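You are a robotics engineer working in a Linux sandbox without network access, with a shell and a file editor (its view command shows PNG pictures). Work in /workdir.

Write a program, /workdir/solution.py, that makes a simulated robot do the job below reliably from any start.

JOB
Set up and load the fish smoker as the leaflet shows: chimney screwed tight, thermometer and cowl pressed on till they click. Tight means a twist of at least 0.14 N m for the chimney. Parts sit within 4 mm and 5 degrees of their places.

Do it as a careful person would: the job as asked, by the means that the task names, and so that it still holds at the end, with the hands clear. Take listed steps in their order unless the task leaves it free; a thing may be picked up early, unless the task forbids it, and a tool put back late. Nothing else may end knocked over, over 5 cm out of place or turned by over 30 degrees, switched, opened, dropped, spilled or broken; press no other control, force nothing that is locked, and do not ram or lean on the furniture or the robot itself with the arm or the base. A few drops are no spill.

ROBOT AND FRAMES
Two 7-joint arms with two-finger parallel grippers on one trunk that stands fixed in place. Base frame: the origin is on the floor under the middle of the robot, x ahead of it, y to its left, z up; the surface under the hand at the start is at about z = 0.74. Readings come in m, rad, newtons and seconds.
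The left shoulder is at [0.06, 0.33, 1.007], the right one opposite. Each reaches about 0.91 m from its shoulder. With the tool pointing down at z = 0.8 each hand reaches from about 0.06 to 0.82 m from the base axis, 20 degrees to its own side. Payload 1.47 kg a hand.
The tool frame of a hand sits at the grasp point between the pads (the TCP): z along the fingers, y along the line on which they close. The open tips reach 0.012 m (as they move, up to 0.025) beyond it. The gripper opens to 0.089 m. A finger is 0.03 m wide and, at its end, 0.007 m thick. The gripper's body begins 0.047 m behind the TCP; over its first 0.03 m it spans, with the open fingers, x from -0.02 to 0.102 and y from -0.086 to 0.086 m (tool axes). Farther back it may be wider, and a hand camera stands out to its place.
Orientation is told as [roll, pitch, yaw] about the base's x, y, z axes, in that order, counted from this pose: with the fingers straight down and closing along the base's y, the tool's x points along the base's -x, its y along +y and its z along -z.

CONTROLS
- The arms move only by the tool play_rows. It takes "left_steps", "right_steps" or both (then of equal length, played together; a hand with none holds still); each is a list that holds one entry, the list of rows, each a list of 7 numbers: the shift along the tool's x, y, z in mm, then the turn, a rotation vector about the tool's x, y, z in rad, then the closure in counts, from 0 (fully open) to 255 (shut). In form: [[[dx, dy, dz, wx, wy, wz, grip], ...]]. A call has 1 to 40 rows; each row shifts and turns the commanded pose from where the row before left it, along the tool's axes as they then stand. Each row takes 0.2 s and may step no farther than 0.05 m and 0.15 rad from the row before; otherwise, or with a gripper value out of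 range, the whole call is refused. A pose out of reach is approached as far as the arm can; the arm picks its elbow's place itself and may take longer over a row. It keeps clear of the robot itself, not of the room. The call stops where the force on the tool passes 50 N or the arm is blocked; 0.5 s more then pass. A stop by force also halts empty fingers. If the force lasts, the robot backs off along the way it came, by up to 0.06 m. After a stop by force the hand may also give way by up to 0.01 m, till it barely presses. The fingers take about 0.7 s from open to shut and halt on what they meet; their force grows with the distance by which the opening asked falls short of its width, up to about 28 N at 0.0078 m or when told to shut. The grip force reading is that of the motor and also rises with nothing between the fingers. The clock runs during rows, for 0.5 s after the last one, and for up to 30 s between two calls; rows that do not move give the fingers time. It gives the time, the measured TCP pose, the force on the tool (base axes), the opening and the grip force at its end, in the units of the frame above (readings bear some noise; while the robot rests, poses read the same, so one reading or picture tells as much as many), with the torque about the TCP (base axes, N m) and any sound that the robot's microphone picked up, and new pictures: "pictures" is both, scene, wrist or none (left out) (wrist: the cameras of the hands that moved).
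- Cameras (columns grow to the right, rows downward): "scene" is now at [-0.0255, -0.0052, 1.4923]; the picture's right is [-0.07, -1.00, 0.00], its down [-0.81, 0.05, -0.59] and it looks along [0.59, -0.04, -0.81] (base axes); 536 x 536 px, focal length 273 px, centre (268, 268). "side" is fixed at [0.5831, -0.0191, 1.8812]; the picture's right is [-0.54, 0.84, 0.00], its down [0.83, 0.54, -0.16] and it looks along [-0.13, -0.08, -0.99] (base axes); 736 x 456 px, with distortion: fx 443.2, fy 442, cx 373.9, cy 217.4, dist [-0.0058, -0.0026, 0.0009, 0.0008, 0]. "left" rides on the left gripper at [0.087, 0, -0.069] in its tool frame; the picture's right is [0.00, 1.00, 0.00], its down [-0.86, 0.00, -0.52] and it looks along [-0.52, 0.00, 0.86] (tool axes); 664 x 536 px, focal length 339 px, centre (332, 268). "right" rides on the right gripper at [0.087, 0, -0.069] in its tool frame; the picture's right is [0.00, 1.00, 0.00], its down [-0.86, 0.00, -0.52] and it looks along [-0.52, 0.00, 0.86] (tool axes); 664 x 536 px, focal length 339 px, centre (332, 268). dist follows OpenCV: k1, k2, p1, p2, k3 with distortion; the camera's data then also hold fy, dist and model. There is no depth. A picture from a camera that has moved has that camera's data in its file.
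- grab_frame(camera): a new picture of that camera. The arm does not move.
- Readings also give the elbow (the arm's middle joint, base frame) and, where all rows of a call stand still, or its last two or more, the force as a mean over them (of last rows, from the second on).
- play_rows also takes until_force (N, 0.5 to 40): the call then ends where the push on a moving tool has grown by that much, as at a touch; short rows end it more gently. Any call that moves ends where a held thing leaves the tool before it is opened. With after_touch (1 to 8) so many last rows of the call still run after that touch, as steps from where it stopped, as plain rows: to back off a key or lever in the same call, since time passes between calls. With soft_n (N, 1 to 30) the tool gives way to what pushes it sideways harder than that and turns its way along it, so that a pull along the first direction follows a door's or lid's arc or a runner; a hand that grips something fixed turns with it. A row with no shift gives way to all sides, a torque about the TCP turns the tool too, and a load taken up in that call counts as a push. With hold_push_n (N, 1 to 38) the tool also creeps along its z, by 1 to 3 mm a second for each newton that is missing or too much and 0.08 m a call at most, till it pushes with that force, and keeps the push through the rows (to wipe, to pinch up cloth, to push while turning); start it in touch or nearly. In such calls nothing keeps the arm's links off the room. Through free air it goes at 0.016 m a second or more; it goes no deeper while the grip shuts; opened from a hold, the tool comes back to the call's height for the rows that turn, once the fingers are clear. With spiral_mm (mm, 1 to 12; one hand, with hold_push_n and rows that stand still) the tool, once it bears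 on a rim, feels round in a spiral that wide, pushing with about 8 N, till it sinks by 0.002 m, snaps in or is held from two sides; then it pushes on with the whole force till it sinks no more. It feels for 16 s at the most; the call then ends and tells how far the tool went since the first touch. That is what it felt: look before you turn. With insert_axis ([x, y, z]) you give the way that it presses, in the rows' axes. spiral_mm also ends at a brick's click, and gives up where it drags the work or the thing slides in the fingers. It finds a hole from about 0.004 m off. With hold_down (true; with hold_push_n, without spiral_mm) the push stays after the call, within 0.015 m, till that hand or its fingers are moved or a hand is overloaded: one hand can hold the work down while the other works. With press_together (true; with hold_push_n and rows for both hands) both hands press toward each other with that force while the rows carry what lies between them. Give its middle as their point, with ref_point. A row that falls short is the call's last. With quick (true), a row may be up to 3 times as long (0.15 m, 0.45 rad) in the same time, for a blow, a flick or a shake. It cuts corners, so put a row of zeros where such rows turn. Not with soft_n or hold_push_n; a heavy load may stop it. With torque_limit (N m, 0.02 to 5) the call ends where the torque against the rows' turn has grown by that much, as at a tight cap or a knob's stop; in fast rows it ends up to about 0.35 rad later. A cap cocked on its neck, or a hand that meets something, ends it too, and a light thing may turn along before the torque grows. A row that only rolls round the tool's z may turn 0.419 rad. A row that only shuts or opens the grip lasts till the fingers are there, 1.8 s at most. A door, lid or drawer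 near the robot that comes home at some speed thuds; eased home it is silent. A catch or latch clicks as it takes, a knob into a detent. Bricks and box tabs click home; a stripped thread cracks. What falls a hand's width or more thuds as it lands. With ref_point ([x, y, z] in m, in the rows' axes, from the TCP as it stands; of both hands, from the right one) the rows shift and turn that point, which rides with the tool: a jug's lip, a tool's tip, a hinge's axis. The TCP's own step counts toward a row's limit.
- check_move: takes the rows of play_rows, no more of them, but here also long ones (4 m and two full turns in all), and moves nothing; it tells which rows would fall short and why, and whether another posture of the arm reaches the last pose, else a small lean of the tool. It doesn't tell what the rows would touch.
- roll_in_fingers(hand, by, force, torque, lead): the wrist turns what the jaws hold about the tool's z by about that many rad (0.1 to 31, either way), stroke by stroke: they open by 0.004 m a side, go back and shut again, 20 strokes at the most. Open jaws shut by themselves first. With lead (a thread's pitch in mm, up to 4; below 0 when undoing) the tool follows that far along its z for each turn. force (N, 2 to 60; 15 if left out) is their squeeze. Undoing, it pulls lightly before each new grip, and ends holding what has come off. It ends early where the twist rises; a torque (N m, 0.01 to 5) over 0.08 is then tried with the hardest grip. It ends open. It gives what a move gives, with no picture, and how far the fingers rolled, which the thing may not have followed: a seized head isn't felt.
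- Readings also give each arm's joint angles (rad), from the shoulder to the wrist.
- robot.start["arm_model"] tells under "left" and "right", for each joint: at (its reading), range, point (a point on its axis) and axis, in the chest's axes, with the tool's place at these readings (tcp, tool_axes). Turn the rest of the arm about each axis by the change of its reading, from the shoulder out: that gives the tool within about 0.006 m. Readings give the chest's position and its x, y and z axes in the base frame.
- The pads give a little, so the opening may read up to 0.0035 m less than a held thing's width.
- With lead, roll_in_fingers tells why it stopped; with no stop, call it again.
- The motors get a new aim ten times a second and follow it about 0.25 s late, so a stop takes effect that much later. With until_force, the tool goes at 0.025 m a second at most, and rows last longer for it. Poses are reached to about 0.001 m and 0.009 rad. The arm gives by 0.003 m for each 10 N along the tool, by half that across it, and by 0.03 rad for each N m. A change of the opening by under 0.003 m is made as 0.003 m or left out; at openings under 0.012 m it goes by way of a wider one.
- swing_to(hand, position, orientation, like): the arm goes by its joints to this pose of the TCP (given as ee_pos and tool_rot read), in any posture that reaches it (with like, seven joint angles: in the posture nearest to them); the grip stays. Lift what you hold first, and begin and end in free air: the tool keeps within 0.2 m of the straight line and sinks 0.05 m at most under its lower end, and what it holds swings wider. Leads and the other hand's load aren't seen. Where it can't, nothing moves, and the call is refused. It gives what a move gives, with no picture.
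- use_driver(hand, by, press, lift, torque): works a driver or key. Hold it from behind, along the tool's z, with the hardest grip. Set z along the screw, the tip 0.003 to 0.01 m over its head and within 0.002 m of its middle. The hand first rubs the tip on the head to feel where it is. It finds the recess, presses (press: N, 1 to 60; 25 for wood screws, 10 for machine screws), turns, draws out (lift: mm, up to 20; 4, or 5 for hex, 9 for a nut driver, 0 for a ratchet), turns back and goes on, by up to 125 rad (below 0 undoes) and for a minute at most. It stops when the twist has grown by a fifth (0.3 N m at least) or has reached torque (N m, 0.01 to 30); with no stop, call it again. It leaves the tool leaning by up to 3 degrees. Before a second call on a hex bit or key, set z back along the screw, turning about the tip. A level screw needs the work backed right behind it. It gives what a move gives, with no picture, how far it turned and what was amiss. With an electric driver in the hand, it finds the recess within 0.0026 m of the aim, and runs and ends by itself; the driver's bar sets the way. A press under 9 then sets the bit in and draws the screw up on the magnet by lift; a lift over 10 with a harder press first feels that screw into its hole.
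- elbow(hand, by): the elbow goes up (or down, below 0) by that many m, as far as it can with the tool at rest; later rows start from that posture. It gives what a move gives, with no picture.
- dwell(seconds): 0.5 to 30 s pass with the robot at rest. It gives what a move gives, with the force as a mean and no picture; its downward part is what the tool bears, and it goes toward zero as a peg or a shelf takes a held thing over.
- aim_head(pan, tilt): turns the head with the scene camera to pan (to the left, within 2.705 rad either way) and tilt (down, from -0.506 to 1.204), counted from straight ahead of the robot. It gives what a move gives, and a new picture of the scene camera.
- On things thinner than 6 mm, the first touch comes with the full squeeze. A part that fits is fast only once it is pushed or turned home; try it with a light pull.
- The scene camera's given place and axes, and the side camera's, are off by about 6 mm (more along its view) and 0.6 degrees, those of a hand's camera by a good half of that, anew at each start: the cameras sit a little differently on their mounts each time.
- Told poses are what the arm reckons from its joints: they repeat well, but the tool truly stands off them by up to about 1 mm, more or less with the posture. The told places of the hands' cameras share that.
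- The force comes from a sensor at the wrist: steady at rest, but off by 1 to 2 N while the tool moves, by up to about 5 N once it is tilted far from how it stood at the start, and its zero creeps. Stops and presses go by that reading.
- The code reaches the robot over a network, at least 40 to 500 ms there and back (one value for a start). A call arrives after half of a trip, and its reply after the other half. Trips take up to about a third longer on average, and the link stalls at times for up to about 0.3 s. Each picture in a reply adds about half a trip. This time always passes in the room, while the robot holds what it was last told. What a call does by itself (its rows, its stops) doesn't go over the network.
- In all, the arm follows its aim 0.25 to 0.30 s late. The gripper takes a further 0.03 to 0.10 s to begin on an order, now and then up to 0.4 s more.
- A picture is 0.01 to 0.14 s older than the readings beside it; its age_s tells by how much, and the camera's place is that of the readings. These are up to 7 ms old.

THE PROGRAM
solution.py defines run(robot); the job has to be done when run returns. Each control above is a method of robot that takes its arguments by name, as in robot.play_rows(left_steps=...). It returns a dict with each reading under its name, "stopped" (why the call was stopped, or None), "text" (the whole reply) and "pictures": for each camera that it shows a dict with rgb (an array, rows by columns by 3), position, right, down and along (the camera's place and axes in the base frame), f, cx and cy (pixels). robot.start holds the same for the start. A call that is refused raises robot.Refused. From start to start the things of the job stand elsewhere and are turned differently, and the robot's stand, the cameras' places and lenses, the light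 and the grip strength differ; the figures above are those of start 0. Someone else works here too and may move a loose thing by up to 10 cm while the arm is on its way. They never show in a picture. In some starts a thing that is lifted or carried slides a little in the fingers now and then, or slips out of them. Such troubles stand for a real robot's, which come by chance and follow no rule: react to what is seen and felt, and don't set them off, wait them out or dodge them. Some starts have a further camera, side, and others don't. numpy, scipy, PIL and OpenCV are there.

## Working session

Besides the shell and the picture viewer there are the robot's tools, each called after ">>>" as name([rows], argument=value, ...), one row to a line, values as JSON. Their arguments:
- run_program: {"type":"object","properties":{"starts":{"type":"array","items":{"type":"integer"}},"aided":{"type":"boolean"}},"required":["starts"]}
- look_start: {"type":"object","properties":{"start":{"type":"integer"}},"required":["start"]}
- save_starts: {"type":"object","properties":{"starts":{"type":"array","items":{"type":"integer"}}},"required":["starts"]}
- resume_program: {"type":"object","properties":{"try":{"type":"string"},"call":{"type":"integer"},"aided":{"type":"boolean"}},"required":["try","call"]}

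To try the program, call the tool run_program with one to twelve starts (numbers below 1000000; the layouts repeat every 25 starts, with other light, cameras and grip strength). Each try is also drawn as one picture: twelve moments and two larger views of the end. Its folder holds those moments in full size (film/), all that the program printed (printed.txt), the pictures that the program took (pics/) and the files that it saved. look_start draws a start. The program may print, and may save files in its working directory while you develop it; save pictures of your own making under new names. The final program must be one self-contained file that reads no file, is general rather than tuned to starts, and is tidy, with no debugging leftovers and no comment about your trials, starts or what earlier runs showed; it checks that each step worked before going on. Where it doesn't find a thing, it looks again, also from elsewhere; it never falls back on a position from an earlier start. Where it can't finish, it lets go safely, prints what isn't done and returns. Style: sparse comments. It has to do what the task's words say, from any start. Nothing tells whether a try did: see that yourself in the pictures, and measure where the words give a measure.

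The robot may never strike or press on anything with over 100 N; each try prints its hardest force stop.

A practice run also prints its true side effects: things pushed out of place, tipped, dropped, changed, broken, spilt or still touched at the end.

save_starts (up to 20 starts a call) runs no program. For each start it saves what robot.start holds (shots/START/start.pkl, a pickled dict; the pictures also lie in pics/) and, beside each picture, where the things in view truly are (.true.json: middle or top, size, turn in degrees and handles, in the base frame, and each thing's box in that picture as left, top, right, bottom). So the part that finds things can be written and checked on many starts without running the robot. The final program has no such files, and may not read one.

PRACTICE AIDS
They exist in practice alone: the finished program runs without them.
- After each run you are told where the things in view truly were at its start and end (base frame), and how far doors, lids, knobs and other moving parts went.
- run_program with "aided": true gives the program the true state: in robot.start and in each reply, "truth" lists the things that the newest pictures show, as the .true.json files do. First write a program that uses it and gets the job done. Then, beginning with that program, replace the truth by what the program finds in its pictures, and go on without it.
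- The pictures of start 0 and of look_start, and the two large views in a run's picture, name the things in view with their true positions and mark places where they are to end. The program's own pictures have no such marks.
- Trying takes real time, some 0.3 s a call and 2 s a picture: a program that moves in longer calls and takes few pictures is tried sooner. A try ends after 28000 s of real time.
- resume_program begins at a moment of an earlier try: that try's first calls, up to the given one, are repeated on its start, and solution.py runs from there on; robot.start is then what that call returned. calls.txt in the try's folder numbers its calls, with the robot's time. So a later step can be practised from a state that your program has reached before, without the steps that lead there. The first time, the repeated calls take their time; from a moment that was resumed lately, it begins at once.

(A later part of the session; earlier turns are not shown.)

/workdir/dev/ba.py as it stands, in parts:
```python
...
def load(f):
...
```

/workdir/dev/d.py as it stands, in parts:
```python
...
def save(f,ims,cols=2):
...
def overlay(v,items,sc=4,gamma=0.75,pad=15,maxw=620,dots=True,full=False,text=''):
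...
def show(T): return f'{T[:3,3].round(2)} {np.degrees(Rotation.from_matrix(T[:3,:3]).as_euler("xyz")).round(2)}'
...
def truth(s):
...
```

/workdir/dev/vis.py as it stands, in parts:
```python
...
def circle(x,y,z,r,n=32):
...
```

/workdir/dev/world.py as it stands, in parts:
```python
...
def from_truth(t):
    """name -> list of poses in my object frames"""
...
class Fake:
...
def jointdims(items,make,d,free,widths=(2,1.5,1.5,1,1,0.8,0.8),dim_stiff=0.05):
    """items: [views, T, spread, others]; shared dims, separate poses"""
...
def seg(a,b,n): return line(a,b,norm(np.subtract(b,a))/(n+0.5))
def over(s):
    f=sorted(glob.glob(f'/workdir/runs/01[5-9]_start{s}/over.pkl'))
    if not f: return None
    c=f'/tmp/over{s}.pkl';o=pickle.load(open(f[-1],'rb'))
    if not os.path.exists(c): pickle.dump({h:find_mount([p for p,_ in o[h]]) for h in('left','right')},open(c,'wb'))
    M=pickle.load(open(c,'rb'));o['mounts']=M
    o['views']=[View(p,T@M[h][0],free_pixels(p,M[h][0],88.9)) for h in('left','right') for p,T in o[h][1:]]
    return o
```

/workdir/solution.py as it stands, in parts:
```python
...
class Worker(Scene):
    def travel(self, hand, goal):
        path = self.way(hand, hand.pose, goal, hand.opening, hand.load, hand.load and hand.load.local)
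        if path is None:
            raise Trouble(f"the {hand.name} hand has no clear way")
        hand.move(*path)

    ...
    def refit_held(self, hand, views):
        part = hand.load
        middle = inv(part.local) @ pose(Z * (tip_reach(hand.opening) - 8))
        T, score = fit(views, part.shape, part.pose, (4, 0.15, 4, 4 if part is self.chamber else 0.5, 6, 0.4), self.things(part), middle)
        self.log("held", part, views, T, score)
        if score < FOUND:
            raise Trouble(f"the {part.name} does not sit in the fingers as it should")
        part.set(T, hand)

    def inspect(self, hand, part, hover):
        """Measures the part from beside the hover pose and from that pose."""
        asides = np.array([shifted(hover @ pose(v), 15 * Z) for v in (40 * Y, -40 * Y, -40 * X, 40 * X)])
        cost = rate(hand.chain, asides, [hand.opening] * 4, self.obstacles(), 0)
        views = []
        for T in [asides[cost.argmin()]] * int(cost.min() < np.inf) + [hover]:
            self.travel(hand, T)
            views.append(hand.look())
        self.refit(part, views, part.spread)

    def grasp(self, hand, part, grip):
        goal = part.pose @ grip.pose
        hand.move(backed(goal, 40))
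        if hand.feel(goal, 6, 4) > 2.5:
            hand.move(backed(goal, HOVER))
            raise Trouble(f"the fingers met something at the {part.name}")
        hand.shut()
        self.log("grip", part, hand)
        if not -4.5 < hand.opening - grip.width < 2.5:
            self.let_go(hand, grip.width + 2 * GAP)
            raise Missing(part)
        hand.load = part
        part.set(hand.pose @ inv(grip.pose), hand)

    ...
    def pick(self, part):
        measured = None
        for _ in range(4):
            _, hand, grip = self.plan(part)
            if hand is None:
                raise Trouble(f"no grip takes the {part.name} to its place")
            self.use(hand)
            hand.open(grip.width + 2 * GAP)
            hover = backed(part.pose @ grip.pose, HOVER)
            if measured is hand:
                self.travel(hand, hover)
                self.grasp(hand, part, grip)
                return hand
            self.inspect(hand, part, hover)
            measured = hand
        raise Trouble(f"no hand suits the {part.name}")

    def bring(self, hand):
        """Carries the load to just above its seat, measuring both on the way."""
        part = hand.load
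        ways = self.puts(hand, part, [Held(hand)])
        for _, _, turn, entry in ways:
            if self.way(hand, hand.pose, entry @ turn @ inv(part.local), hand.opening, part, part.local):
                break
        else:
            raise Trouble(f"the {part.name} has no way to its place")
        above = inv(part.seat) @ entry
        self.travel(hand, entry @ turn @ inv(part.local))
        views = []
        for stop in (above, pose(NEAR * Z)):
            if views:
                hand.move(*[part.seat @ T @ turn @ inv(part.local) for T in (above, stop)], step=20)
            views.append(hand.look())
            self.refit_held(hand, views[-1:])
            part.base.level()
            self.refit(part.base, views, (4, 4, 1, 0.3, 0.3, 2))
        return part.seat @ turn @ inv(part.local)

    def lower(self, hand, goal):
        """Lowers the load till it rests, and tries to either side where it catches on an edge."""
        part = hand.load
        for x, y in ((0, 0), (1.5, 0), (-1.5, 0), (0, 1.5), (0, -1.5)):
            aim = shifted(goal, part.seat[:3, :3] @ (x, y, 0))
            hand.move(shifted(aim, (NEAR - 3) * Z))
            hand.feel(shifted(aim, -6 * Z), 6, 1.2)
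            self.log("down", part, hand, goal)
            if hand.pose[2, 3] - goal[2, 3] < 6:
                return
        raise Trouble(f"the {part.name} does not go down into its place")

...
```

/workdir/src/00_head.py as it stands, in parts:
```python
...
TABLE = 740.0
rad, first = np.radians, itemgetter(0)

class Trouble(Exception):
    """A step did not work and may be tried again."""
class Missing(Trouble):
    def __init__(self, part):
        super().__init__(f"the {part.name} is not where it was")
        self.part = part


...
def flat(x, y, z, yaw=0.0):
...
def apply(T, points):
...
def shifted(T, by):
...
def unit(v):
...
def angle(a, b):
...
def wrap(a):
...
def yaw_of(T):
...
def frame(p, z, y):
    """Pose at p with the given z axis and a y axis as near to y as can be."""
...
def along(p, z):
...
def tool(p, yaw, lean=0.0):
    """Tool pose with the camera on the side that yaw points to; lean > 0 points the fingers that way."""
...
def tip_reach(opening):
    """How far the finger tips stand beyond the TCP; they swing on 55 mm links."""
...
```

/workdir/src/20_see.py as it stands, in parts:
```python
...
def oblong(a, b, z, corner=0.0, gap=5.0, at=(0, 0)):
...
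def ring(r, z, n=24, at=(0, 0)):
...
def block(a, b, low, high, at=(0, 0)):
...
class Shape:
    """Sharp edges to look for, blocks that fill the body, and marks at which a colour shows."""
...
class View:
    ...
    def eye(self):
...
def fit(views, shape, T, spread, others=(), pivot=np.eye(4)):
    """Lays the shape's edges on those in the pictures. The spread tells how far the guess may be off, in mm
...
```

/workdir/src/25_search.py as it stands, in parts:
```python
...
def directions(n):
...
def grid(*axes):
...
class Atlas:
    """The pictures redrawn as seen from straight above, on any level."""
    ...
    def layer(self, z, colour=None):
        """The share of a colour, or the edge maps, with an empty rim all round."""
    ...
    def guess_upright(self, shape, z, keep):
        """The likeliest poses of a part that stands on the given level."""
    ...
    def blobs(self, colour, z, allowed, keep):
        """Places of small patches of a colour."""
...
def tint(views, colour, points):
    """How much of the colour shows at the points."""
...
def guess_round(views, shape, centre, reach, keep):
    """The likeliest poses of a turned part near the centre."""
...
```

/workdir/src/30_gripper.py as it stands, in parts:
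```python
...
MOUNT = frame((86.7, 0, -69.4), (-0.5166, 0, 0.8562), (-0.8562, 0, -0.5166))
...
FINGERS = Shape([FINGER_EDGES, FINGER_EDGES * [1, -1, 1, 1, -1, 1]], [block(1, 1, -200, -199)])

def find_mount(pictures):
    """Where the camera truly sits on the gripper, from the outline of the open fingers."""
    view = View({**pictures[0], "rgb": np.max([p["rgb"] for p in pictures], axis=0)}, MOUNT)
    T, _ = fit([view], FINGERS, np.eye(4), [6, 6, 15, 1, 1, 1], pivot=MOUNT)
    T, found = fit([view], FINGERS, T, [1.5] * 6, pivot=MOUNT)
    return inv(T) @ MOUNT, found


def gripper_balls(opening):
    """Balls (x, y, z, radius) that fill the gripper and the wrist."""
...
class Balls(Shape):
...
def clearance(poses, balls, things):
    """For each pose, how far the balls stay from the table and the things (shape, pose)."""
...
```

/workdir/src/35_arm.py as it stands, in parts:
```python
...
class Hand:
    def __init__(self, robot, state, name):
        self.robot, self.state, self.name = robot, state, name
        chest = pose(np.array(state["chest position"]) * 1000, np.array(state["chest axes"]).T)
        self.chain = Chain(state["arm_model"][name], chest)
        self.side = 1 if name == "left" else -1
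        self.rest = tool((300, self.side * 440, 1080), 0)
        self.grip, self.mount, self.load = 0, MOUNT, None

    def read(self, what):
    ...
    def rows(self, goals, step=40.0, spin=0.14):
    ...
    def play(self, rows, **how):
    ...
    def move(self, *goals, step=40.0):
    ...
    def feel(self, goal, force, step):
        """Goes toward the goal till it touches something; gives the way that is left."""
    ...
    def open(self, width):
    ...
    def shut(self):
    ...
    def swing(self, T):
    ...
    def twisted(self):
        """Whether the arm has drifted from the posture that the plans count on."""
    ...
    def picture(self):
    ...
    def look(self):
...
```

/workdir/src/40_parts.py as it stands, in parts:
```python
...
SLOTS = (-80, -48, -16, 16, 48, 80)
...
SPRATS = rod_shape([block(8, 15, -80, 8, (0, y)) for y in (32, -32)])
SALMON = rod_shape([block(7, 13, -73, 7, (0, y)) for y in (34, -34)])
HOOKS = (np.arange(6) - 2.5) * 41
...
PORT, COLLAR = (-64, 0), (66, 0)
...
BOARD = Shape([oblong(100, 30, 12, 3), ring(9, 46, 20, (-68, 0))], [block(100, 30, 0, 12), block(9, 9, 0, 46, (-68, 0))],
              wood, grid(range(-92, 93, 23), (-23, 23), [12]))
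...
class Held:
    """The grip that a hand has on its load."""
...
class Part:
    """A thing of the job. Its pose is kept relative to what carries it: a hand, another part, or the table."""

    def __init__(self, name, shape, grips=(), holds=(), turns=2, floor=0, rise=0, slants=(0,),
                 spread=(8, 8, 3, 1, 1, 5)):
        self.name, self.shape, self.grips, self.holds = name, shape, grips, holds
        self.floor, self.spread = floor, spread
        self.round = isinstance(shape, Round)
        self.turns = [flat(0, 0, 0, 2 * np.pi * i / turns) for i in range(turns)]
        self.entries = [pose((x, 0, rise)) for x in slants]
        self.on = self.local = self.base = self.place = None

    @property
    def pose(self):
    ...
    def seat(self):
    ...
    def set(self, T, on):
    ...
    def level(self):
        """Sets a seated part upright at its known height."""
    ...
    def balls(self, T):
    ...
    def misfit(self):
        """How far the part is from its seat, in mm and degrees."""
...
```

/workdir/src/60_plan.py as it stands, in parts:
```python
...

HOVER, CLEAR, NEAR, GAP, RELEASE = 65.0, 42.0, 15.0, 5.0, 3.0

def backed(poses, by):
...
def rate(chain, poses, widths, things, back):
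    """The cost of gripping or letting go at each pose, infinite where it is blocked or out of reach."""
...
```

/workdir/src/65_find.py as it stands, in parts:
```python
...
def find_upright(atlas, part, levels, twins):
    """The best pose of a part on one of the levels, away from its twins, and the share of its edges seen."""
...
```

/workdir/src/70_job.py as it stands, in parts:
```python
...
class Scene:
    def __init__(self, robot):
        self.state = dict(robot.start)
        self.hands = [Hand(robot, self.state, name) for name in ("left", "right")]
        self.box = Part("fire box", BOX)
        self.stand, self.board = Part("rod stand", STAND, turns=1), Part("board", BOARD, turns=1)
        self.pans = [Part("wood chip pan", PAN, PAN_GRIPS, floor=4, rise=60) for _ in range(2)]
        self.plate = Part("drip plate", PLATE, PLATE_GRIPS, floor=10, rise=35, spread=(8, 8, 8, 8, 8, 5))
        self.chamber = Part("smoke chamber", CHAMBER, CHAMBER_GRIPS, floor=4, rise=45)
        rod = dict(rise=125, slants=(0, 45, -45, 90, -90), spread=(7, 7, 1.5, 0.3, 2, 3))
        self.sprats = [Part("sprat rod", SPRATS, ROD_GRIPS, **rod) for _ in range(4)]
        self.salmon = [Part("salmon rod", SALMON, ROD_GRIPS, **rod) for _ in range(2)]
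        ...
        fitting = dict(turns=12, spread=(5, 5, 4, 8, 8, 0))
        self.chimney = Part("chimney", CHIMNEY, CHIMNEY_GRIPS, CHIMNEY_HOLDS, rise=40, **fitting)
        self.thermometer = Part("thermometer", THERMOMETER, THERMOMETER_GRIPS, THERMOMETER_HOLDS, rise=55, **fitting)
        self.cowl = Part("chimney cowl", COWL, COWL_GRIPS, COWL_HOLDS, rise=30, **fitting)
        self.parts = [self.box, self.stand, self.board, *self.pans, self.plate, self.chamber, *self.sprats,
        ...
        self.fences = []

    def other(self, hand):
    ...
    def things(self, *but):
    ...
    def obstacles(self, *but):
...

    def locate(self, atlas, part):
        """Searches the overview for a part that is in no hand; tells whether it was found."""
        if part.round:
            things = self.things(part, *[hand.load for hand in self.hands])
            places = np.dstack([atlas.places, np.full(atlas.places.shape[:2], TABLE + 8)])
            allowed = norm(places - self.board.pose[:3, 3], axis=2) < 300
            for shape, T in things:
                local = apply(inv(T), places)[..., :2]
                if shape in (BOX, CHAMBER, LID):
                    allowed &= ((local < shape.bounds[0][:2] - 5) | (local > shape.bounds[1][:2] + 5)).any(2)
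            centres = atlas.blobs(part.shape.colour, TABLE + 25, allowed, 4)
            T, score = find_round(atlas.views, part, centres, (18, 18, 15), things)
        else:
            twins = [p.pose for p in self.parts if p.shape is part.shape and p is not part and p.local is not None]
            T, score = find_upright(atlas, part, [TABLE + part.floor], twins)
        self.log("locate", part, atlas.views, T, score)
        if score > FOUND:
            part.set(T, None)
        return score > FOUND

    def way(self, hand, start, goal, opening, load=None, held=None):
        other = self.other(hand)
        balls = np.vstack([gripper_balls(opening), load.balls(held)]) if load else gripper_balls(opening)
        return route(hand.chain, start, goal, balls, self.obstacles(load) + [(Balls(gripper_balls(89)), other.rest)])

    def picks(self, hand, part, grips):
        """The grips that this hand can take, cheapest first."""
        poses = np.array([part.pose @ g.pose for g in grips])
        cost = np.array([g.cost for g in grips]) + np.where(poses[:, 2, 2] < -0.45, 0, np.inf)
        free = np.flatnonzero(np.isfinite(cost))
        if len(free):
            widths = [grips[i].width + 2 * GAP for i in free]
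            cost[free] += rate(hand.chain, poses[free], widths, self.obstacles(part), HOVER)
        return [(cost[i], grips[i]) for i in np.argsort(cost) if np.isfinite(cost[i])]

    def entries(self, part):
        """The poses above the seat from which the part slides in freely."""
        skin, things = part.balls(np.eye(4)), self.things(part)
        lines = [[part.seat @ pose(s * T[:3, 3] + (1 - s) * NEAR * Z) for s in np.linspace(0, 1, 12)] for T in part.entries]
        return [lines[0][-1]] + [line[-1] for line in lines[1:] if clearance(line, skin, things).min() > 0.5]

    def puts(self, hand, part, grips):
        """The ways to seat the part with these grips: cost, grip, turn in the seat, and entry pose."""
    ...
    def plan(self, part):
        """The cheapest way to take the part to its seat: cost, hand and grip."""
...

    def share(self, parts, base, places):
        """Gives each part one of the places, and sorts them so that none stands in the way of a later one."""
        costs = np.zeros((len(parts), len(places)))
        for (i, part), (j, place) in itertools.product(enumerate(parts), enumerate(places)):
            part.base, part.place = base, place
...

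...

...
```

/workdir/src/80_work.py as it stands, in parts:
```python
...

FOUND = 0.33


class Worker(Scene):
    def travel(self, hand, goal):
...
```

View /tmp/a.png

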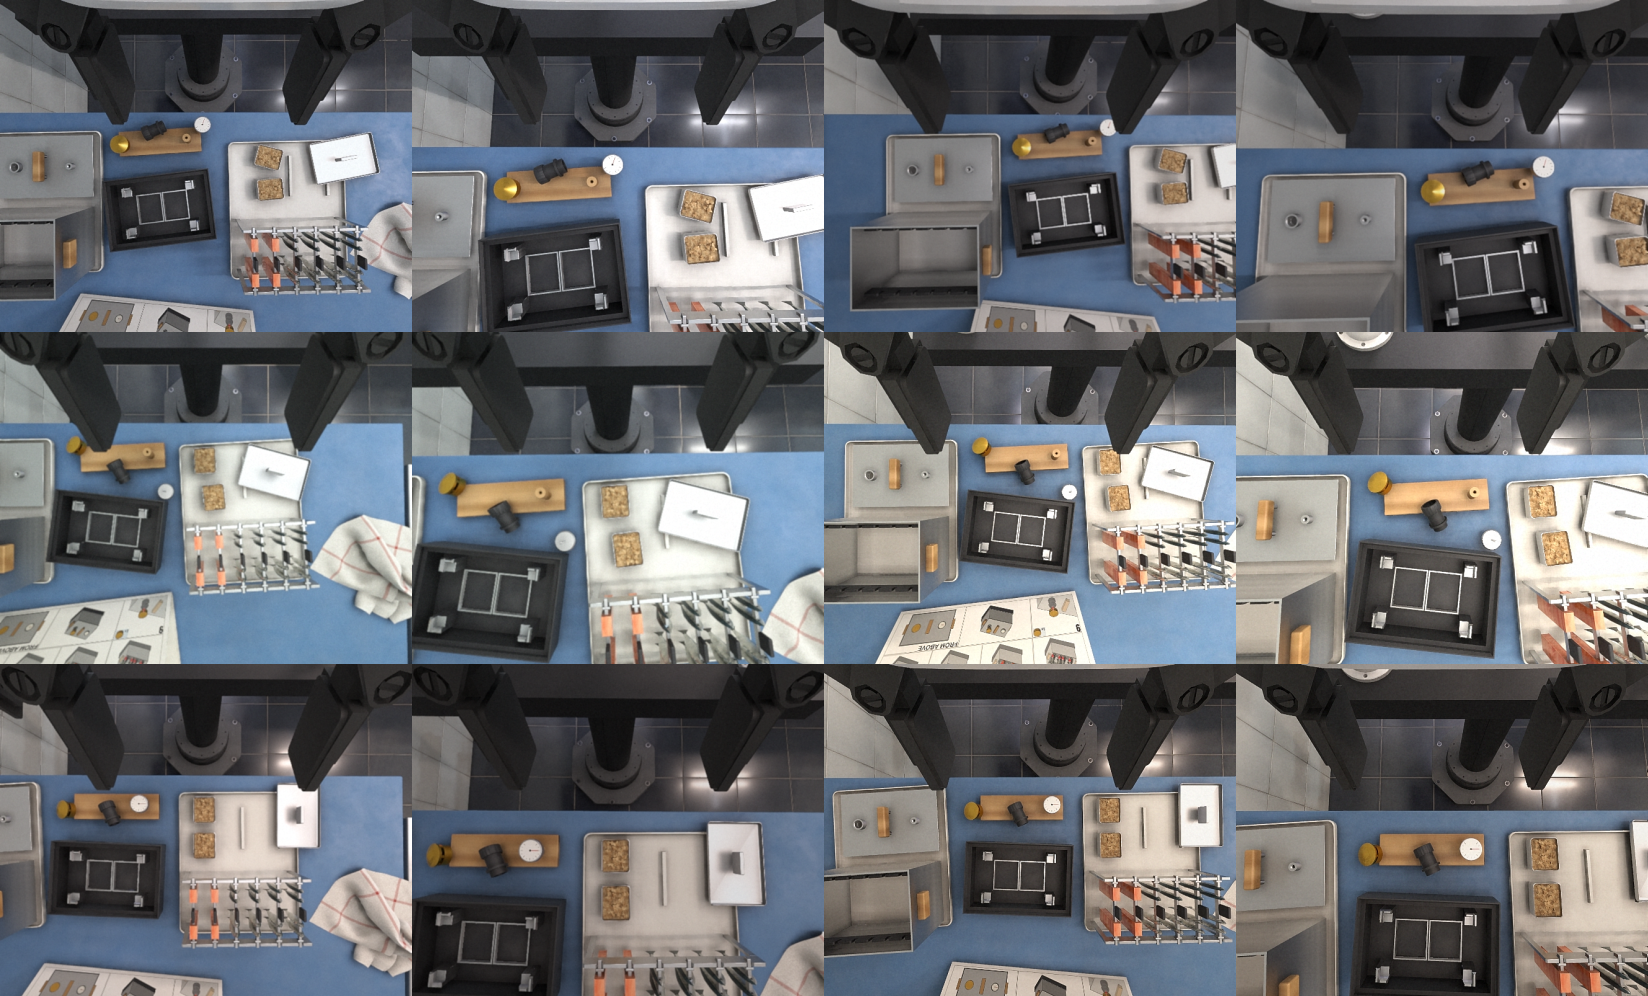

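```bash
cd /workdir/dev && cat > t5.py <<'E'
from world import *
def make(a,b,h,px,py,ph,pr): return Shape([seg((-a+4,b,h),(a-4,b,h),36),seg((-a+4,-b,h),(a-4,-b,h),36),seg((a,-b+4,h),(a,b-4,h),14),seg((-a,-b+4,h),(-a,b-4,h),14),ring(pr,ph,20,(px,py))],[block(a,b,0,h),block(pr,pr,0,ph,(px,py))])
ims=[]
for s in map(int,sys.argv[1:]):
    o=over(s);A=Atlas(o['views']);p=Part('b',BOARD,turns=1)
    T,sc=find_upright(A,p,[740],[])
    T=flat(*T[:2,3],740,yaw_of(T));it=[[A.views,T,(4,4,.01,.01,.01,2),[]]]
    print(s,show(T),round(sc,2),end=' ')
    d=jointdims(it,make,dict(a=100,b=30,h=12,px=-68,py=0,ph=46,pr=9),['a','b','h','px','py','ph','pr'],widths=(3,3,2,1.5,1,1,1))
    ims+=[overlay(A.views[k],[(make(**d),it[0][1])],sc=3,maxw=420) for k in (2,5)]
save('/tmp/a.png',ims,4)
E
python t5.py 8 2 9 14 17 22
```

```text
8 [476.29 -95.66 740.  ] [  0.     0.   -86.21] 0.33 score 0.355 med 0.92 {'a': 99.66, 'b': 29.58, 'h': 11.51, 'px': -67.7, 'py': 0.13, 'ph': 46.8, 'pr': 8.84}
2 [ 438.45 -176.68  740.  ] [ 0.   0.  93.1] 0.38 score 0.411 med 0.7 {'a': 100.25, 'b': 29.85, 'h': 6.3, 'px': -68.8, 'py': -0.84, 'ph': 43.47, 'pr': 9.94}
9 [ 422.18 -102.49  740.  ] [  0.     0.   -84.35] 0.61 score 0.628 med 0.24 {'a': 99.35, 'b': 29.64, 'h': 9.8, 'px': -67.46, 'py': 0.01, 'ph': 44.67, 'pr': 8.76}
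14 [ 459.8  -140.73  740.  ] [  0.     0.   -92.75] 0.57 score 0.594 med 0.52 {'a': 100.96, 'b': 30.23, 'h': 3.16, 'px': -69.28, 'py': 0.55, 'ph': 40.01, 'pr': 8.92}
17 [ 500.64 -133.7   740.  ] [  0.     0.   -91.97] 0.66 score 0.699 med 0.27 {'a': 99.66, 'b': 29.66, 'h': 11.26, 'px': -67.84, 'py': 0.36, 'ph': 46.07, 'pr': 8.76}
22 [420.56 -35.9  740.  ] [   0.      0.   -102.75] 0.44 score 0.473 med 0.49 {'a': 100.23, 'b': 29.94, 'h': 7.95, 'px': -68.28, 'py': 0.38, 'ph': 44.67, 'pr': 8.76}
```

```bash
cd /workdir && cat > src/65_find.py <<'E'


# ---------------------------------------------------------------- finding

FOUND = 0.33


def likeness(views, shape, T, score):
    return score + (0.3 * (tint(views, shape.colour, apply(T, shape.marks)) - 0.5) if shape.colour else 0)


def best_fit(views, shape, T, spreads, others, pivot=np.eye(4)):
    """Fits within each spread in turn; a wider one counts only where it fits clearly better."""
    fits = [fit(views, shape, T, spread, others, pivot) for spread in spreads]
    return max(fits, key=lambda found: found[1] + 0.06 * (found is fits[0]))


def find_upright(atlas, part, level, twins):
    """The best pose of a part that stands on the level, away from its twins, and how well it fits."""
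    guesses = atlas.guess_upright(part.shape, level, 4 + len(twins)) + ([] if part.local is None else [part.pose])
    guesses = [T for T in guesses if all(norm(T[:2, 3] - twin[:2, 3]) > 35 for twin in twins)]
    if len(part.turns) == 1:
        guesses += [T @ flat(0, 0, 0, np.pi) for T in guesses]
    fits = [fit(atlas.views, part.shape, T, part.spread) for T in guesses]
    return max([(T, likeness(atlas.views, part.shape, T, score)) for T, score in fits], key=second, default=(None, 0))


def find_round(views, part, centres, reach, things):
    """The best pose of a turned part that lies near one of the centres and rests on something."""
    def judged(T, spread):
        T, score = fit(views, part.shape, T, spread, things)
        room = clearance(T, part.balls(np.eye(4)), things)[0]
        return T, likeness(views, part.shape, T, score) - 0.02 * max(0, abs(room) - 4)

    fits = [judged(T, (4, 4, 4, 12, 12, 0)) for centre in centres for T in guess_round(views, part.shape, centre, reach, 4)]
    return max([judged(T, (2, 2, 2, 5, 5, 0)) for T, _ in sorted(fits, key=second)[-3:]], key=second, default=(None, 0))
E
sed -i 's/^rad, first = np.radians, itemgetter(0)/rad, first, second = np.radians, itemgetter(0), itemgetter(1)/' src/00_head.py
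python - <<'E'
import re
f='/workdir/src/70_job.py';s=open(f).read()
a=s.index('    def locate(self');b=s.index('    def way(self')
new='''    def locate(self, atlas, part):
        """Searches the overview for a loose part; tells whether it was found."""
        if part.round:
            T, score = find_round(atlas.views, part, self.patches(atlas, part), (18, 18, 15), self.things(part))
        else:
            twins = [p.pose for p in self.parts if p.shape is part.shape and p is not part and p.local is not None]
            T, score = find_upright(atlas, part, part.seat[2, 3] if part.done else TABLE + part.floor, twins)
        self.log("locate", part, atlas.views, T, score)
        if score < (0.2 if part.round else FOUND):
            return False
        if part.local is not None:
            T = min([T @ turn for turn in part.turns], key=lambda U: angle(U[:3, 0], part.pose[:3, 0]))
        if part.done:
            part, T = self.box, T @ inv(part.pose) @ self.box.pose
        part.set(T, None)
        return True

    def patches(self, atlas, part):
        """Places near the smoker at which the colour of a fitting shows."""
        places = np.dstack([atlas.places, np.full(atlas.places.shape[:2], TABLE + 8)])
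        allowed = norm(places - self.box.pose[:3, 3] + 150 * X, axis=2) < 330
        for big in (self.box, self.chamber, self.lid):
            local, (low, high) = apply(inv(big.pose), places)[..., :2], big.shape.bounds
            allowed &= ((local < low[:2] - 5) | (local > high[:2] + 5)).any(2)
        for place in part.not_at:
            allowed &= norm((places - place)[..., :2], axis=2) > 25
        return atlas.blobs(part.shape.colour, TABLE + 25, allowed, 4)

    def hang_rods(self, views):
        """The rods hang on the stand's hooks; those with the orange fish carry the salmon."""
        hooks = [self.stand.pose @ flat(x, 0, 98) for x in HOOKS]
        hooks.sort(key=lambda T: tint(views, orange, apply(T, grid((-5, 5), (-40, -28, 28, 40), (0, -20)))))
        for rod, T in zip(self.sprats + self.salmon, hooks):
            rod.set(T, self.stand)

    def fence_off(self):
        """The leaflet leans behind the fire box, and a wall stands to the right of the table."""
        x, y = self.box.pose[:2, 3]
        self.fences = [(Shape([oblong(100, 330, 290)], [block(100, 330, -50, 290, (100, 0))]), pose((x + 125, y, TABLE), 0.42 * Y)),
                       (Shape([oblong(900, 100, 900)], [block(900, 100, 0, 900)]), pose((x, y - 650, TABLE)))]

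'''
s=s[:a]+new+s[b:]
open(f,'w').write(s)
f='/workdir/src/40_parts.py';s=open(f).read()
s=s.replace("        self.on = self.local = self.base = self.place = None\n","        self.on = self.local = self.base = self.place = None\n        self.done, self.not_at = False, []\n")
open(f,'w').write(s)
f='/workdir/src/80_work.py';s=open(f).read()
s=s.replace("FOUND = 0.33\n\n\n","")
open(f,'w').write(s)
E
cd dev && cat > t1.py <<'E'
from world import *
Scene.log=lambda s,k,p,v,T,sc: s.__dict__.update(sc=sc)
for s in map(int,sys.argv[1:]):
    o=over(s)
    if not o: continue
    t0=time.time();A=Atlas(o['views']);P=from_truth(truth(s));R=P['sprat rod']+P['salmon rod'];c=np.mean([r[:3,3] for r in R],0);P['rod stand']=[flat(c[0],c[1],740,yaw_of(R[0]))];P['board']=P.get('fittings holder',[])
    out=f"{s:2d} ";J=Scene(Fake(o['start']))
    for p in J.parts:
        if p.shape in (SPRATS,SALMON): continue
        J.locate(A,p)
        if p.local is None: out+=f"| {p.name} NONE {J.sc:.2f}";continue
        U=min(P.get(p.name) or [p.pose],key=lambda U:norm(p.pose[:3,3]-U[:3,3]))
        a=np.degrees(angle(p.pose[:3,2],Z))-np.degrees(angle(U[:3,2],Z)) if p.round else np.degrees(wrap((yaw_of(p.pose)-yaw_of(U))*len(p.turns))/len(p.turns))
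        out+=f"|{p.name.split()[-1][:2]} {J.sc*100:.0f} {norm(p.pose[:3,3]-U[:3,3]):.0f} {a:.0f}"
    J.hang_rods(A.views)
    out+=f"|rods {max(min(norm(r.pose[:3,3]-U[:3,3]) for U in P[r.name]) for r in J.sprats+J.salmon):.0f}"
    pickle.dump([None if p.local is None else p.pose for p in J.parts],open(f'/tmp/found{s}.pkl','wb'))
    print(out,round(time.time()-t0),flush=True)
E
export OMP_NUM_THREADS=1 OPENBLAS_NUM_THREADS=1
(python t1.py 0 2 4 6 8 10 12 14 16 18 20 22 > /tmp/e.txt 2>&1 &) ; (python t1.py 1 3 7 9 11 15 17 19 21 23 24 > /tmp/o.txt 2>&1 &) ; sleep 1; echo started
```

```text
started
```

```bash
cd /workdir && python - <<'E'
f='/workdir/src/70_job.py';s=open(f).read()
s=s.replace("(Balls(gripper_balls(89)), other.rest)])","(Balls(gripper_balls(89)), other.post)])")
a=s.index('    def share(self')
new='''    def meeting(self, giver, part, held):
        """Where the other hand can take a turned part along its axis: the giver's pose and the taker's grip."""
        taker, things = self.other(giver), self.obstacles(part)
        grips = [g for g in part.grips if g.pose[2, 2] < -0.999]
        n, wide = len(grips), grips[0].width + 2 * GAP
        aloft, jaws = pose(2000 * Z), Balls(gripper_balls(part.holds[0].width + 2 * RELEASE))
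        room = np.min([clearance([aloft @ backed(g.pose, b) for g in grips], gripper_balls(wide), [(jaws, aloft @ backed(held, a))])
                       for a, b in ((0, 0), (0, 25), (20, 0), (40, 0))], 0)
        pair = np.where(room > 1, 6 / (np.maximum(room, 0) + 2), np.inf)[(np.arange(n) - np.arange(n)[:, None]) % n]
        spins = np.array([flat(0, 0, 0, 2 * np.pi * i / n) for i in range(n)])
        axes = [axis for axis in directions(70) if axis[2] > -0.05 and axis[1] * taker.side > 0.2]
        best = np.inf, None, None
        for spot in self.board.pose[:3, 3] * Y + [(400, 0, 900), (380, 0, 980), (440, 0, 1050)]:
            for T in [along(spot, axis) for axis in axes]:
                gives = rate(giver.chain, T @ spins @ held, [89] * n, things, CLEAR)
                if np.isfinite(gives).any():
                    takes = rate(taker.chain, T @ spins @ grips[0].pose, [wide] * n, things, HOVER)
                    cost = gives[:, None] + takes + pair
                    i, j = np.unravel_index(cost.argmin(), cost.shape)
                    best = min(best, (cost[i, j], T @ spins[i] @ held, grips[(j - i) % n]), key=first)
            if best[0] < 4:
                break
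        return best

    def plan_handover(self, part):
        """The cheapest grip by which one hand can pass a turned part to the other: cost, hand and grip."""
        options = [(cost + seat[0], hand, grip) for hand in self.hands
                   for seat in self.puts(self.other(hand), part, part.grips[:1])[:1]
                   for cost, grip in self.picks(hand, part, part.holds)[:4]]
        for cost, hand, grip in sorted(options, key=first):
            more, goal, _ = self.meeting(hand, part, grip.pose)
            if more < np.inf and self.way(hand, part.pose @ grip.pose, goal, grip.width, part, inv(grip.pose)):
                return cost + more + 3, hand, grip
        return np.inf, None, None

    def choose(self, part):
        direct = self.plan(part)
        return min(direct, self.plan_handover(part), key=first) if part.holds and direct[0] > 6 else direct

    def viewpoints(self, point):
        """A hand, and poses from which it sees the point close up from three sides."""
        options = []
        for hand, back in itertools.product(self.hands, (70, 110)):
            yaws, leans = rad(grid(range(0, 360, 20), (0, 20))).T
            poses = backed(np.array([tool(point, *turn) for turn in zip(yaws, leans)]), back)
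            cost = rate(hand.chain, poses, [89] * len(poses), self.obstacles(), 0) + leans + back / 40
            total, chosen = 0, []
            for _ in range(3):
                i = cost.argmin()
                total, chosen = total + min(cost[i], 20), chosen + [i] * int(cost[i] < np.inf)
                cost = cost + 4 * np.maximum(1.9 - np.abs(wrap(yaws - yaws[i])), 0)
            options.append((total, hand, poses[chosen]))
        return min(options, key=first)[1:]

'''
s=s[:a]+new+s[a:]
open(f,'w').write(s)
f='/workdir/src/35_arm.py';s=open(f).read()
s=s.replace("self.rest = tool(","self.rest = self.post = tool(")
s=s.replace("self.grip, self.mount, self.load = 0, MOUNT, None","self.grip, self.mount, self.load = 0, None, None")
open(f,'w').write(s)
E
cat > src/80_work.py <<'E'


# ---------------------------------------------------------------- picking and placing

class Worker(Scene):
    def travel(self, hand, goal):
        path = self.way(hand, hand.pose, goal, hand.opening, hand.load, hand.load and hand.load.local)
        if path is None:
            raise Trouble(f"the {hand.name} hand has no clear way")
        hand.move(*path)

    def park(self, hand):
        hand.post = hand.rest
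        if norm(hand.pose - hand.rest) > 5:
            try:
                self.travel(hand, hand.rest)
            except Trouble:
                inward = unit((hand.chain.shoulder - hand.pose[:3, 3]) * [1, 1, 0])
                up = shifted(hand.pose, Z * max(0, 1100 - hand.pose[2, 3]))
                hand.play(hand.rows([shifted(hand.pose, 40 * Z), shifted(up, 60 * inward)]))
        if norm(hand.pose - hand.rest) > 5 or hand.twisted():
            hand.swing(hand.rest)

    def use(self, hand):
        self.park(self.other(hand))
        if hand.twisted():
            self.park(hand)

    def overview(self, shift):
        views = []
        for hand, (outer, inner) in zip(self.hands, ((280, 20), (-450, -170))):
            self.park(self.other(hand))
            self.park(hand)
            hand.open(89)
            shots = []
            for x, y, z, lean in ((500, outer, 1150, 30), (500, inner, 1150, 30), (430, inner, 1050, 25)):
                self.travel(hand, tool(np.add((x, y, z), shift), 0, rad(lean)))
                shots.append(hand.picture())
            if hand.mount is None:
                hand.mount = find_mount([hand.robot.start["pictures"][hand.name], *map(first, shots)])
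            views += [hand.view(*shot) for shot in shots]
        return views

    def survey(self):
        """Finds the smoker and all that is still loose; looks again from elsewhere for what does not show."""
        top = [part for part in (self.box, self.plate, self.chamber, self.lid) if part.done][-1:] or [self.box]
        wanted = top + [part for part in self.parts[1:] if not part.done and part not in self.sprats + self.salmon]
        for shift in ((0, 0, 0), (-50, 50, 20), (40, 30, -25)):
            atlas = Atlas(self.overview(shift))
            wanted = [part for part in wanted if not self.locate(atlas, part)]
            if self.stand not in wanted and self.salmon[0].local is None:
                self.hang_rods(atlas.views)
            if not wanted:
                return
        raise Trouble(f"the {wanted[0].name} is nowhere to be seen")

    def refit(self, part, views, *spreads):
        T, score = best_fit(views, part.shape, part.pose, spreads, self.things(part, *[h.load for h in self.hands]))
        self.log("fit", part, views, T, score)
        if score < FOUND:
            raise Trouble(f"the {part.name} is not where it was")
        part.set(T, part.on)

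    def refit_held(self, hand, view):
        """Measures the load, which may have slid down or turned between the pads."""
        part = hand.load
        pads = frame(apply(hand.pose, Z * (tip_reach(hand.opening) - 8)), Z, hand.pose[:3, 1])
        if part.round:
            pads, spreads = hand.pose, [(2, 0.2, 2, 2, 4, 2), (5, 0.2, 7, 4, 12, 4)]
        else:
            roll = 4 if part is self.chamber else 0.5
            spreads = [(1, 0.15, 7, roll, 1, 0.4), (5, 0.15, 8, roll, 8, 0.4)]
        T, score = best_fit([view], part.shape, part.pose, spreads, self.things(part), inv(part.pose) @ pads)
        self.log("held", part, [view], T, score)
        if score < FOUND:
            raise Trouble(f"the {part.name} does not sit in the fingers as it should")
        part.set(T, hand)

    def study(self, part):
        """Tells from close up how a fitting lies."""
        centre = part.pose[:3, 3]
        hand, poses = self.viewpoints(centre)
        self.use(hand)
        hand.open(89)
        views = []
        for T in poses:
            self.travel(hand, T)
            views.append(hand.look())
        T, score = find_round(views, part, [centre], (15, 15, 15), self.things(part))
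        self.log("fit", part, views, part.pose if T is None else T, score)
        if score < FOUND:
            part.not_at = part.not_at[-1:] + [centre]
            raise Trouble(f"the {part.name} is not where it was")
        part.set(T, None)

    def inspect(self, hand, part, hover):
        """Measures the part from beside the hover pose and from that pose."""
        asides = np.array([shifted(hover @ pose(v), 15 * Z) for v in (40 * Y, -40 * Y, -40 * X, 40 * X)])
        cost = rate(hand.chain, asides, [hand.opening] * 4, self.obstacles(), 0)
        views = []
        for T in [asides[cost.argmin()]] * int(cost.min() < np.inf) + [hover]:
            self.travel(hand, T)
            views.append(hand.look())
        self.refit(part, views, part.spread)

    def grasp(self, hand, part, grip):
        goal = part.pose @ grip.pose
        hand.move(backed(goal, 40))
        if hand.feel(goal, 6, 4) > 2.5:
            hand.move(backed(goal, HOVER))
            raise Trouble(f"the fingers met something at the {part.name}")
        hand.shut()
        self.log("grip", part, hand)
        if not -4.5 < hand.opening - grip.width < 2.5:
            self.let_go(hand, grip.width + 2 * GAP)
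            raise Trouble(f"the fingers missed the {part.name}")
        hand.load, hand.origin = part, (part.pose, part.on)
        part.set(hand.pose @ inv(grip.pose), hand)

    def let_go(self, hand, width):
        hand.open(width)
        hand.load = None
        hand.move(backed(hand.pose, CLEAR))

    def pick(self, part):
        """Takes the part up; gives the hand that can seat it."""
        measured = None
        for _ in range(4):
            _, hand, grip = self.choose(part)
            if hand is None:
                raise Trouble(f"no grip takes the {part.name} to its place")
            self.use(hand)
            hand.open(grip.width + 2 * GAP)
            hover = backed(part.pose @ grip.pose, HOVER)
            if measured is hand:
                self.travel(hand, hover)
                self.grasp(hand, part, grip)
                return self.hand_over(hand) if grip in part.holds else hand
            self.inspect(hand, part, hover)
            measured = hand
        raise Trouble(f"no hand suits the {part.name}")

    def hand_over(self, giver):
        part, taker = giver.load, self.other(giver)
        _, goal, grip = self.meeting(giver, part, inv(part.local))
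        if goal is None:
            raise Trouble(f"the hands cannot meet with the {part.name}")
        self.travel(giver, goal)
        giver.post = goal
        self.refit_held(giver, giver.look())
        taker.open(grip.width + 2 * GAP)
        self.travel(taker, backed(part.pose @ grip.pose, HOVER))
        taker.move(backed(part.pose @ grip.pose, 35))
        view = taker.look()
        T, score = fit([view], part.shape, part.pose, (3, 3, 2, 2, 2, 0), [(Balls(gripper_balls(giver.opening)), giver.pose)])
        self.log("fit", part, [view], T, score)
        if score > FOUND:
            part.set(T, giver)
        self.grasp(taker, part, grip)
        taker.origin, taker.post = giver.origin, taker.pose
        self.let_go(giver, giver.opening + 2 * RELEASE + 2)
        self.park(giver)
        taker.post = taker.rest
        return taker

    def measure(self, hand, views):
        """Measures the load and the part that takes it."""
        views.append(hand.look())
        self.refit_held(hand, views[-1])
        hand.load.base.level()
        self.refit(hand.load.base, views, (4, 4, 1, 0.3, 0.3, 2))

    def bring(self, hand):
        """Carries the load to just above its seat; gives its turn in the seat."""
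        part = hand.load
        for _, _, turn, entry in self.puts(hand, part, [Held(hand)]):
            if self.way(hand, hand.pose, entry @ turn @ inv(part.local), hand.opening, part, part.local):
                break
        else:
            raise Trouble(f"the {part.name} has no way to its place")
        above, views = inv(part.seat) @ entry, []
        self.travel(hand, entry @ turn @ inv(part.local))
        self.measure(hand, views)
        hand.move(*[part.seat @ T @ turn @ inv(part.local) for T in (above, pose(part.near * Z))], step=20)
        self.measure(hand, views)
        return turn

    def lower(self, hand, turn):
        """Lowers the load till it rests, and tries to either side where it catches on an edge."""
        part = hand.load
        for x, y in ((0, 0), (0, 0), (0, 2), (0, -2), (2, 0), (-2, 0)):
            aim = part.seat @ pose((x, y, 0)) @ turn @ inv(part.local)
            hand.move(shifted(aim, (part.near - 2) * Z))
            hand.feel(shifted(aim, -6 * Z), 6, 1.2)
            self.log("down", part, hand, aim)
            if hand.pose[2, 3] - aim[2, 3] < 3.3:
                return
            hand.move(shifted(aim, (part.near + 3) * Z))
            self.measure(hand, [])
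        raise Trouble(f"the {part.name} does not go down into its place")

    def release(self, hand):
        """Lets go of the seated part and checks how it sits."""
        part = hand.load
        part.set(part.pose, part.base)
        self.let_go(hand, hand.opening + 2 * RELEASE + 2)
        self.refit(part, [hand.look()], (2, 2, 0.7, 0.7, 0.7, 2), (5, 5, 10, 6, 6, 4))
        self.log("misfit", part, part.misfit())
E
cat > src/90_run.py <<'E'


# ---------------------------------------------------------------- the job

class Job(Worker):
    def deliver(self, part):
        if part.round:
            self.study(part)
        hand = self.pick(part)
        self.lower(hand, self.bring(hand))
        self.release(hand)
        part.done = True

    def fit_in(self, parts, base, places):
        for part in self.share(parts, base, places):
            self.deliver(part)

    def assemble(self):
        self.survey()
        self.fence_off()
        self.fit_in(self.pans, self.box, [flat(x, 0, 9.5) for x in (31, -31)])
        self.fit_in([self.plate], self.box, [flat(0, 0, 38)])
        self.fit_in([self.chamber], self.box, [flat(0, 0, 45)])
        self.fit_in(self.sprats, self.chamber, [flat(SLOTS[i], 0, 103) for i in (0, 2, 3, 5)])
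        self.fit_in(self.salmon, self.chamber, [flat(SLOTS[i], 0, 103) for i in (1, 4)])
        collar_left = self.chamber.pose[:2, 0] @ (0.3, 1) > 0
        self.fit_in([self.lid], self.chamber, [flat(0, 0, 130, np.pi * collar_left)])
        self.fit_in([self.chimney], self.lid, [flat(*COLLAR, 35)])
        self.fit_in([self.thermometer], self.lid, [flat(*PORT, 13)])
        self.fit_in([self.cowl], self.chimney, [flat(0, 0, 30.5)])
E
python - <<'E'
f='/workdir/src/70_job.py';s=open(f).read()
s=s.replace('''        costs = np.zeros((len(parts), len(places)))
''','''        if len(parts) == 1:
            parts[0].base, parts[0].place = base, places[0]
            return parts
        costs = np.zeros((len(parts), len(places)))
''')
s=s.replace("(1 - s) * NEAR * Z","(1 - s) * part.near * Z")
s=s.replace("rise=40, **fitting","rise=45, near=20, **fitting").replace("rise=55, **fitting","rise=60, near=38, **fitting").replace("rise=30, **fitting","rise=40, near=18, **fitting")
open(f,'w').write(s)
f='/workdir/src/40_parts.py';s=open(f).read()
s=s.replace("floor=0, rise=0, slants=(0,),","floor=0, rise=0, near=15, slants=(0,),").replace("self.floor, self.spread = floor, spread","self.floor, self.near, self.spread = floor, near, spread")
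open(f,'w').write(s)
f='/workdir/src/60_plan.py';s=open(f).read()
s=s.replace("HOVER, CLEAR, NEAR, GAP, RELEASE = 65.0, 42.0, 15.0, 5.0, 3.0","HOVER, CLEAR, GAP, RELEASE = 65.0, 42.0, 5.0, 3.0")
open(f,'w').write(s)
f='/workdir/src/30_gripper.py';s=open(f).read()
s=s.replace("""    T, found = fit([view], FINGERS, T, [1.5] * 6, pivot=MOUNT)
    return inv(T) @ MOUNT, found""","""    T, _ = fit([view], FINGERS, T, [1.5] * 6, pivot=MOUNT)
    return inv(T) @ MOUNT""")
open(f,'w').write(s)
f='/workdir/src/35_arm.py';s=open(f).read()
s=s.replace("self.grip, self.mount, self.load = 0, None, None","self.grip, self.mount, self.load, self.origin = 0, None, None, None")
open(f,'w').write(s)
f='/workdir/dev/world.py';s=open(f).read()
s=s.replace("{h:find_mount([p for p,_ in o[h]]) for h","{h:(find_mount([p for p,_ in o[h]]),1) for h")
open(f,'w').write(s)
E
sleep 200; cat /tmp/e.txt /tmp/o.txt
```

```text
 0 |bo 56 3 -1|st 66 3 -0|bo 76 0 0|pa 74 4 0|pa 72 3 2|pl 63 6 -1|ch 48 4 0|li 59 4 0|ch 54 5 0|th 58 6 -0|co 54 4 1|rods 4 37
 2 |bo 48 7 -0|st 57 4 0|bo 49 7 -180|pa 66 4 0|pa 64 5 0|pl 53 5 -0|ch 57 5 -0|li 58 5 -0|ch 43 347 8|th 41 323 -112|co 56 5 2|rods 4 42
 4 |bo 51 3 0|st 73 4 -0|bo 59 0 0|pa 75 3 -0|pa 73 3 1|pl 76 5 -0|ch 43 3 -0|li 50 2 -0|ch 50 4 -2|th 65 5 4|co 57 4 1|rods 3 39
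 6 |bo 57 2 -1|st 59 1 0|bo 72 3 -1|pa 69 3 -0|pa 64 4 -0|pl 59 5 0|ch 55 3 0|li 60 5 0|ch 56 4 0|th 58 7 2|co 74 6 1|rods 3 37
 8 |bo 44 4 0|st 64 3 0|bo 43 0 0|pa 72 2 -2|pa 71 2 1|pl 63 6 -0|ch 45 3 0|li 48 2 -0|ch 46 4 2|th 61 2 4|co 53 5 2|rods 4 38
10 |bo 56 1 0|st 66 2 -0|bo 57 1 -0|pa 80 1 0|pa 79 1 -0|pl 64 5 1|ch 57 3 -0|li 56 2 -0|ch 62 4 1|th 68 5 12|co 53 2 -1|rods 3 31
 1 |bo 49 4 0|st 57 3 -0|bo 59 6 -0|pa 67 5 -0|pa 67 4 0|pl 59 12 -0|ch 53 4 -0|li 61 3 0|ch 31 366 -56|th 52 4 0|co 53 4 3|rods 3 43
 3 |bo 47 4 -0|st 55 6 -0|bo 51 4 -0|pa 68 2 0|pa 68 2 -0|pl 56 9 -0|ch 59 2 -0|li 65 2 -0|ch 44 3 -3|th 55 4 23|co 51 3 -2|rods 6 44
 7 |bo 55 2 0|st 53 2 -1|bo 60 2 -0|pa 77 3 1|pa 74 4 -0|pl 68 2 -0|ch 47 2 0|li 55 3 0|ch 67 2 1|th 68 6 8|co 65 3 1|rods 5 33
 9 |bo 61 2 -0|st 74 3 -0|bo 72 4 -0|pa 78 2 0|pa 76 1 0|pl 67 9 1|ch 53 3 0|li 63 2 0|ch 62 3 -1|th 71 2 -1|co 76 2 1|rods 4 39
11 |bo 57 4 0|st 64 5 1|bo 63 3 -0|pa 79 4 0|pa 74 4 0|pl 63 7 0|ch 56 2 0|li 63 1 1|ch 61 5 2|th 65 9 19|co 62 5 3|rods 5 28
15 |bo 52 1 -0|st 59 5 -1|bo 53 4 -1|pa 78 4 -0|pa 76 3 -0|pl 60 12 -0|ch 52 3 -0|li 59 4 -0|ch 56 1 2|th 60 5 9|co 56 2 -1|rods 5 36
```

```bash
cd /workdir/dev && export OMP_NUM_THREADS=1 OPENBLAS_NUM_THREADS=1 && cat > t6.py <<'E'
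from world import *
ims=[]
for s in map(int,sys.argv[1:]):
    o=over(s);A=Atlas(o['views']);P=from_truth(truth(s));J=Scene(Fake(o['start']))
    for p,T in zip(J.parts,pickle.load(open(f'/tmp/found{s}.pkl','rb'))):
        if not p.round: p.set(T,None)
    for p in (J.chimney,J.thermometer):
        print(s,p.name,'true',P[p.name][0][:3,3])
        C=J.patches(A,p)
        for c in C+[P[p.name][0][:3,3]]:
            T,sc=find_round(A.views,p,[c],(18,18,15),J.things(p));print('   ',c,T[:3,3],round(sc,2))
        im=A.layer(765,p.shape.colour)[0,100:-100,100:-100];im=np.dstack([(im*255).astype(np.uint8)]*3)
        for c in C: cv2.circle(im,(int((c[0]-180)/3),int((c[1]+720)/3)),9,(255,0,0))
        ims.append(im.transpose(1,0,2)[::-1,::-1].copy())
save('/tmp/a.png',[cv2.resize(i,None,fx=1.5,fy=1.5) for i in ims],2)
E
python t6.py 1 2; tail -n 6 /tmp/e.txt /tmp/o.txt
```

```text
1 chimney true [ 431. -184.  763.]
    [ 447. -192.  765.] [ 433.93 -184.02  760.25] 0.42
    [ 429. -171.  765.] [ 432.83 -183.84  751.85] 0.31
    [ 573. -306.  765.] [ 574.05 -291.6   765.41] 0.3
    [ 771. -270.  765.] [ 790.38 -252.97  782.03] 0.31
    [ 431. -184.  763.] [ 432.78 -183.84  751.95] 0.31
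1 thermometer true [428. -40. 752.]
    [450.   3. 765.] [447.66  18.94 761.93] 0.44
    [417. -36. 765.] [431.27 -39.52 750.38] 0.52
    [477.  -3. 765.] [453.06   8.73 785.87] 0.36
    [552.  -9. 765.] [574.08   9.97 761.72] 0.35
    [428. -40. 752.] [429.31 -39.11 747.83] 0.48
2 chimney true [ 472. -180.  763.]
    [ 468. -186.  765.] [ 475.52 -179.12  760.95] 0.39
    [ 210. -393.  765.] [ 193.5  -386.52  761.38] 0.43
    [ 213. -366.  765.] [ 199.89 -369.27  771.47] 0.4
    [ 486. -165.  765.] [ 475.47 -179.15  761.02] 0.39
    [ 472. -180.  763.] [ 475.4  -179.19  760.28] 0.38
2 thermometer true [517. -75. 762.]
    [426. -21. 765.] [421.94  -3.65 763.47] 0.38
    [516. -72. 765.] [520.49 -75.14 759.16] 0.42
    [ 708. -342.  765.] [ 697.33 -357.79  777.97] 0.42
    [453. -24. 765.] [428.81 -15.81 781.74] 0.34
    [517. -75. 762.] [520.47 -74.36 758.27] 0.42
==> /tmp/e.txt <==
 4 |bo 51 3 0|st 73 4 -0|bo 59 0 0|pa 75 3 -0|pa 73 3 1|pl 76 5 -0|ch 43 3 -0|li 50 2 -0|ch 50 4 -2|th 65 5 4|co 57 4 1|rods 3 39
 6 |bo 57 2 -1|st 59 1 0|bo 72 3 -1|pa 69 3 -0|pa 64 4 -0|pl 59 5 0|ch 55 3 0|li 60 5 0|ch 56 4 0|th 58 7 2|co 74 6 1|rods 3 37
 8 |bo 44 4 0|st 64 3 0|bo 43 0 0|pa 72 2 -2|pa 71 2 1|pl 63 6 -0|ch 45 3 0|li 48 2 -0|ch 46 4 2|th 61 2 4|co 53 5 2|rods 4 38
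10 |bo 56 1 0|st 66 2 -0|bo 57 1 -0|pa 80 1 0|pa 79 1 -0|pl 64 5 1|ch 57 3 -0|li 56 2 -0|ch 62 4 1|th 68 5 12|co 53 2 -1|rods 3 31
12 |bo 58 1 0|st 63 2 -0|bo 63 0 0|pa 76 1 0|pa 72 2 1|pl 67 4 0|ch 52 2 -0|li 61 2 -0|ch 56 1 -1|th 52 31 96|co 74 1 1|rods 3 31
14 |bo 57 4 0|st 47 3 0|bo 68 4 0|pa 73 6 -0|pa 69 6 -0|pl 53 15 -0|ch 57 2 -0|li 61 2 -0|ch 50 8 1|th 53 7 -6|co 61 5 -2|rods 4 71

==> /tmp/o.txt <==
 9 |bo 61 2 -0|st 74 3 -0|bo 72 4 -0|pa 78 2 0|pa 76 1 0|pl 67 9 1|ch 53 3 0|li 63 2 0|ch 62 3 -1|th 71 2 -1|co 76 2 1|rods 4 39
11 |bo 57 4 0|st 64 5 1|bo 63 3 -0|pa 79 4 0|pa 74 4 0|pl 63 7 0|ch 56 2 0|li 63 1 1|ch 61 5 2|th 65 9 19|co 62 5 3|rods 5 28
15 |bo 52 1 -0|st 59 5 -1|bo 53 4 -1|pa 78 4 -0|pa 76 3 -0|pl 60 12 -0|ch 52 3 -0|li 59 4 -0|ch 56 1 2|th 60 5 9|co 56 2 -1|rods 5 36
17 |bo 61 2 0|st 50 3 0|bo 81 2 0|pa 82 2 0|pa 82 2 0|pl 66 2 0|ch 51 1 -0|li 62 1 -0|ch 68 1 0|th 74 1 -1|co 79 1 1|rods 4 43
19 |bo 53 1 -0|st 70 3 -0|bo 56 4 0|pa 79 4 -0|pa 76 4 -1|pl 61 10 -1|ch 43 3 0|li 55 3 -0|ch 53 4 0|th 67 5 8|co 68 2 4|rods 4 57
21 |bo 59 2 0|st 68 3 0|bo 60 3 0|pa 75 2 1|pa 73 1 1|pl 62 5 -1|ch 58 3 -0|li 60 3 -0|ch 51 2 1|th 59 2 2|co 69 3 1|rods 4 56
```

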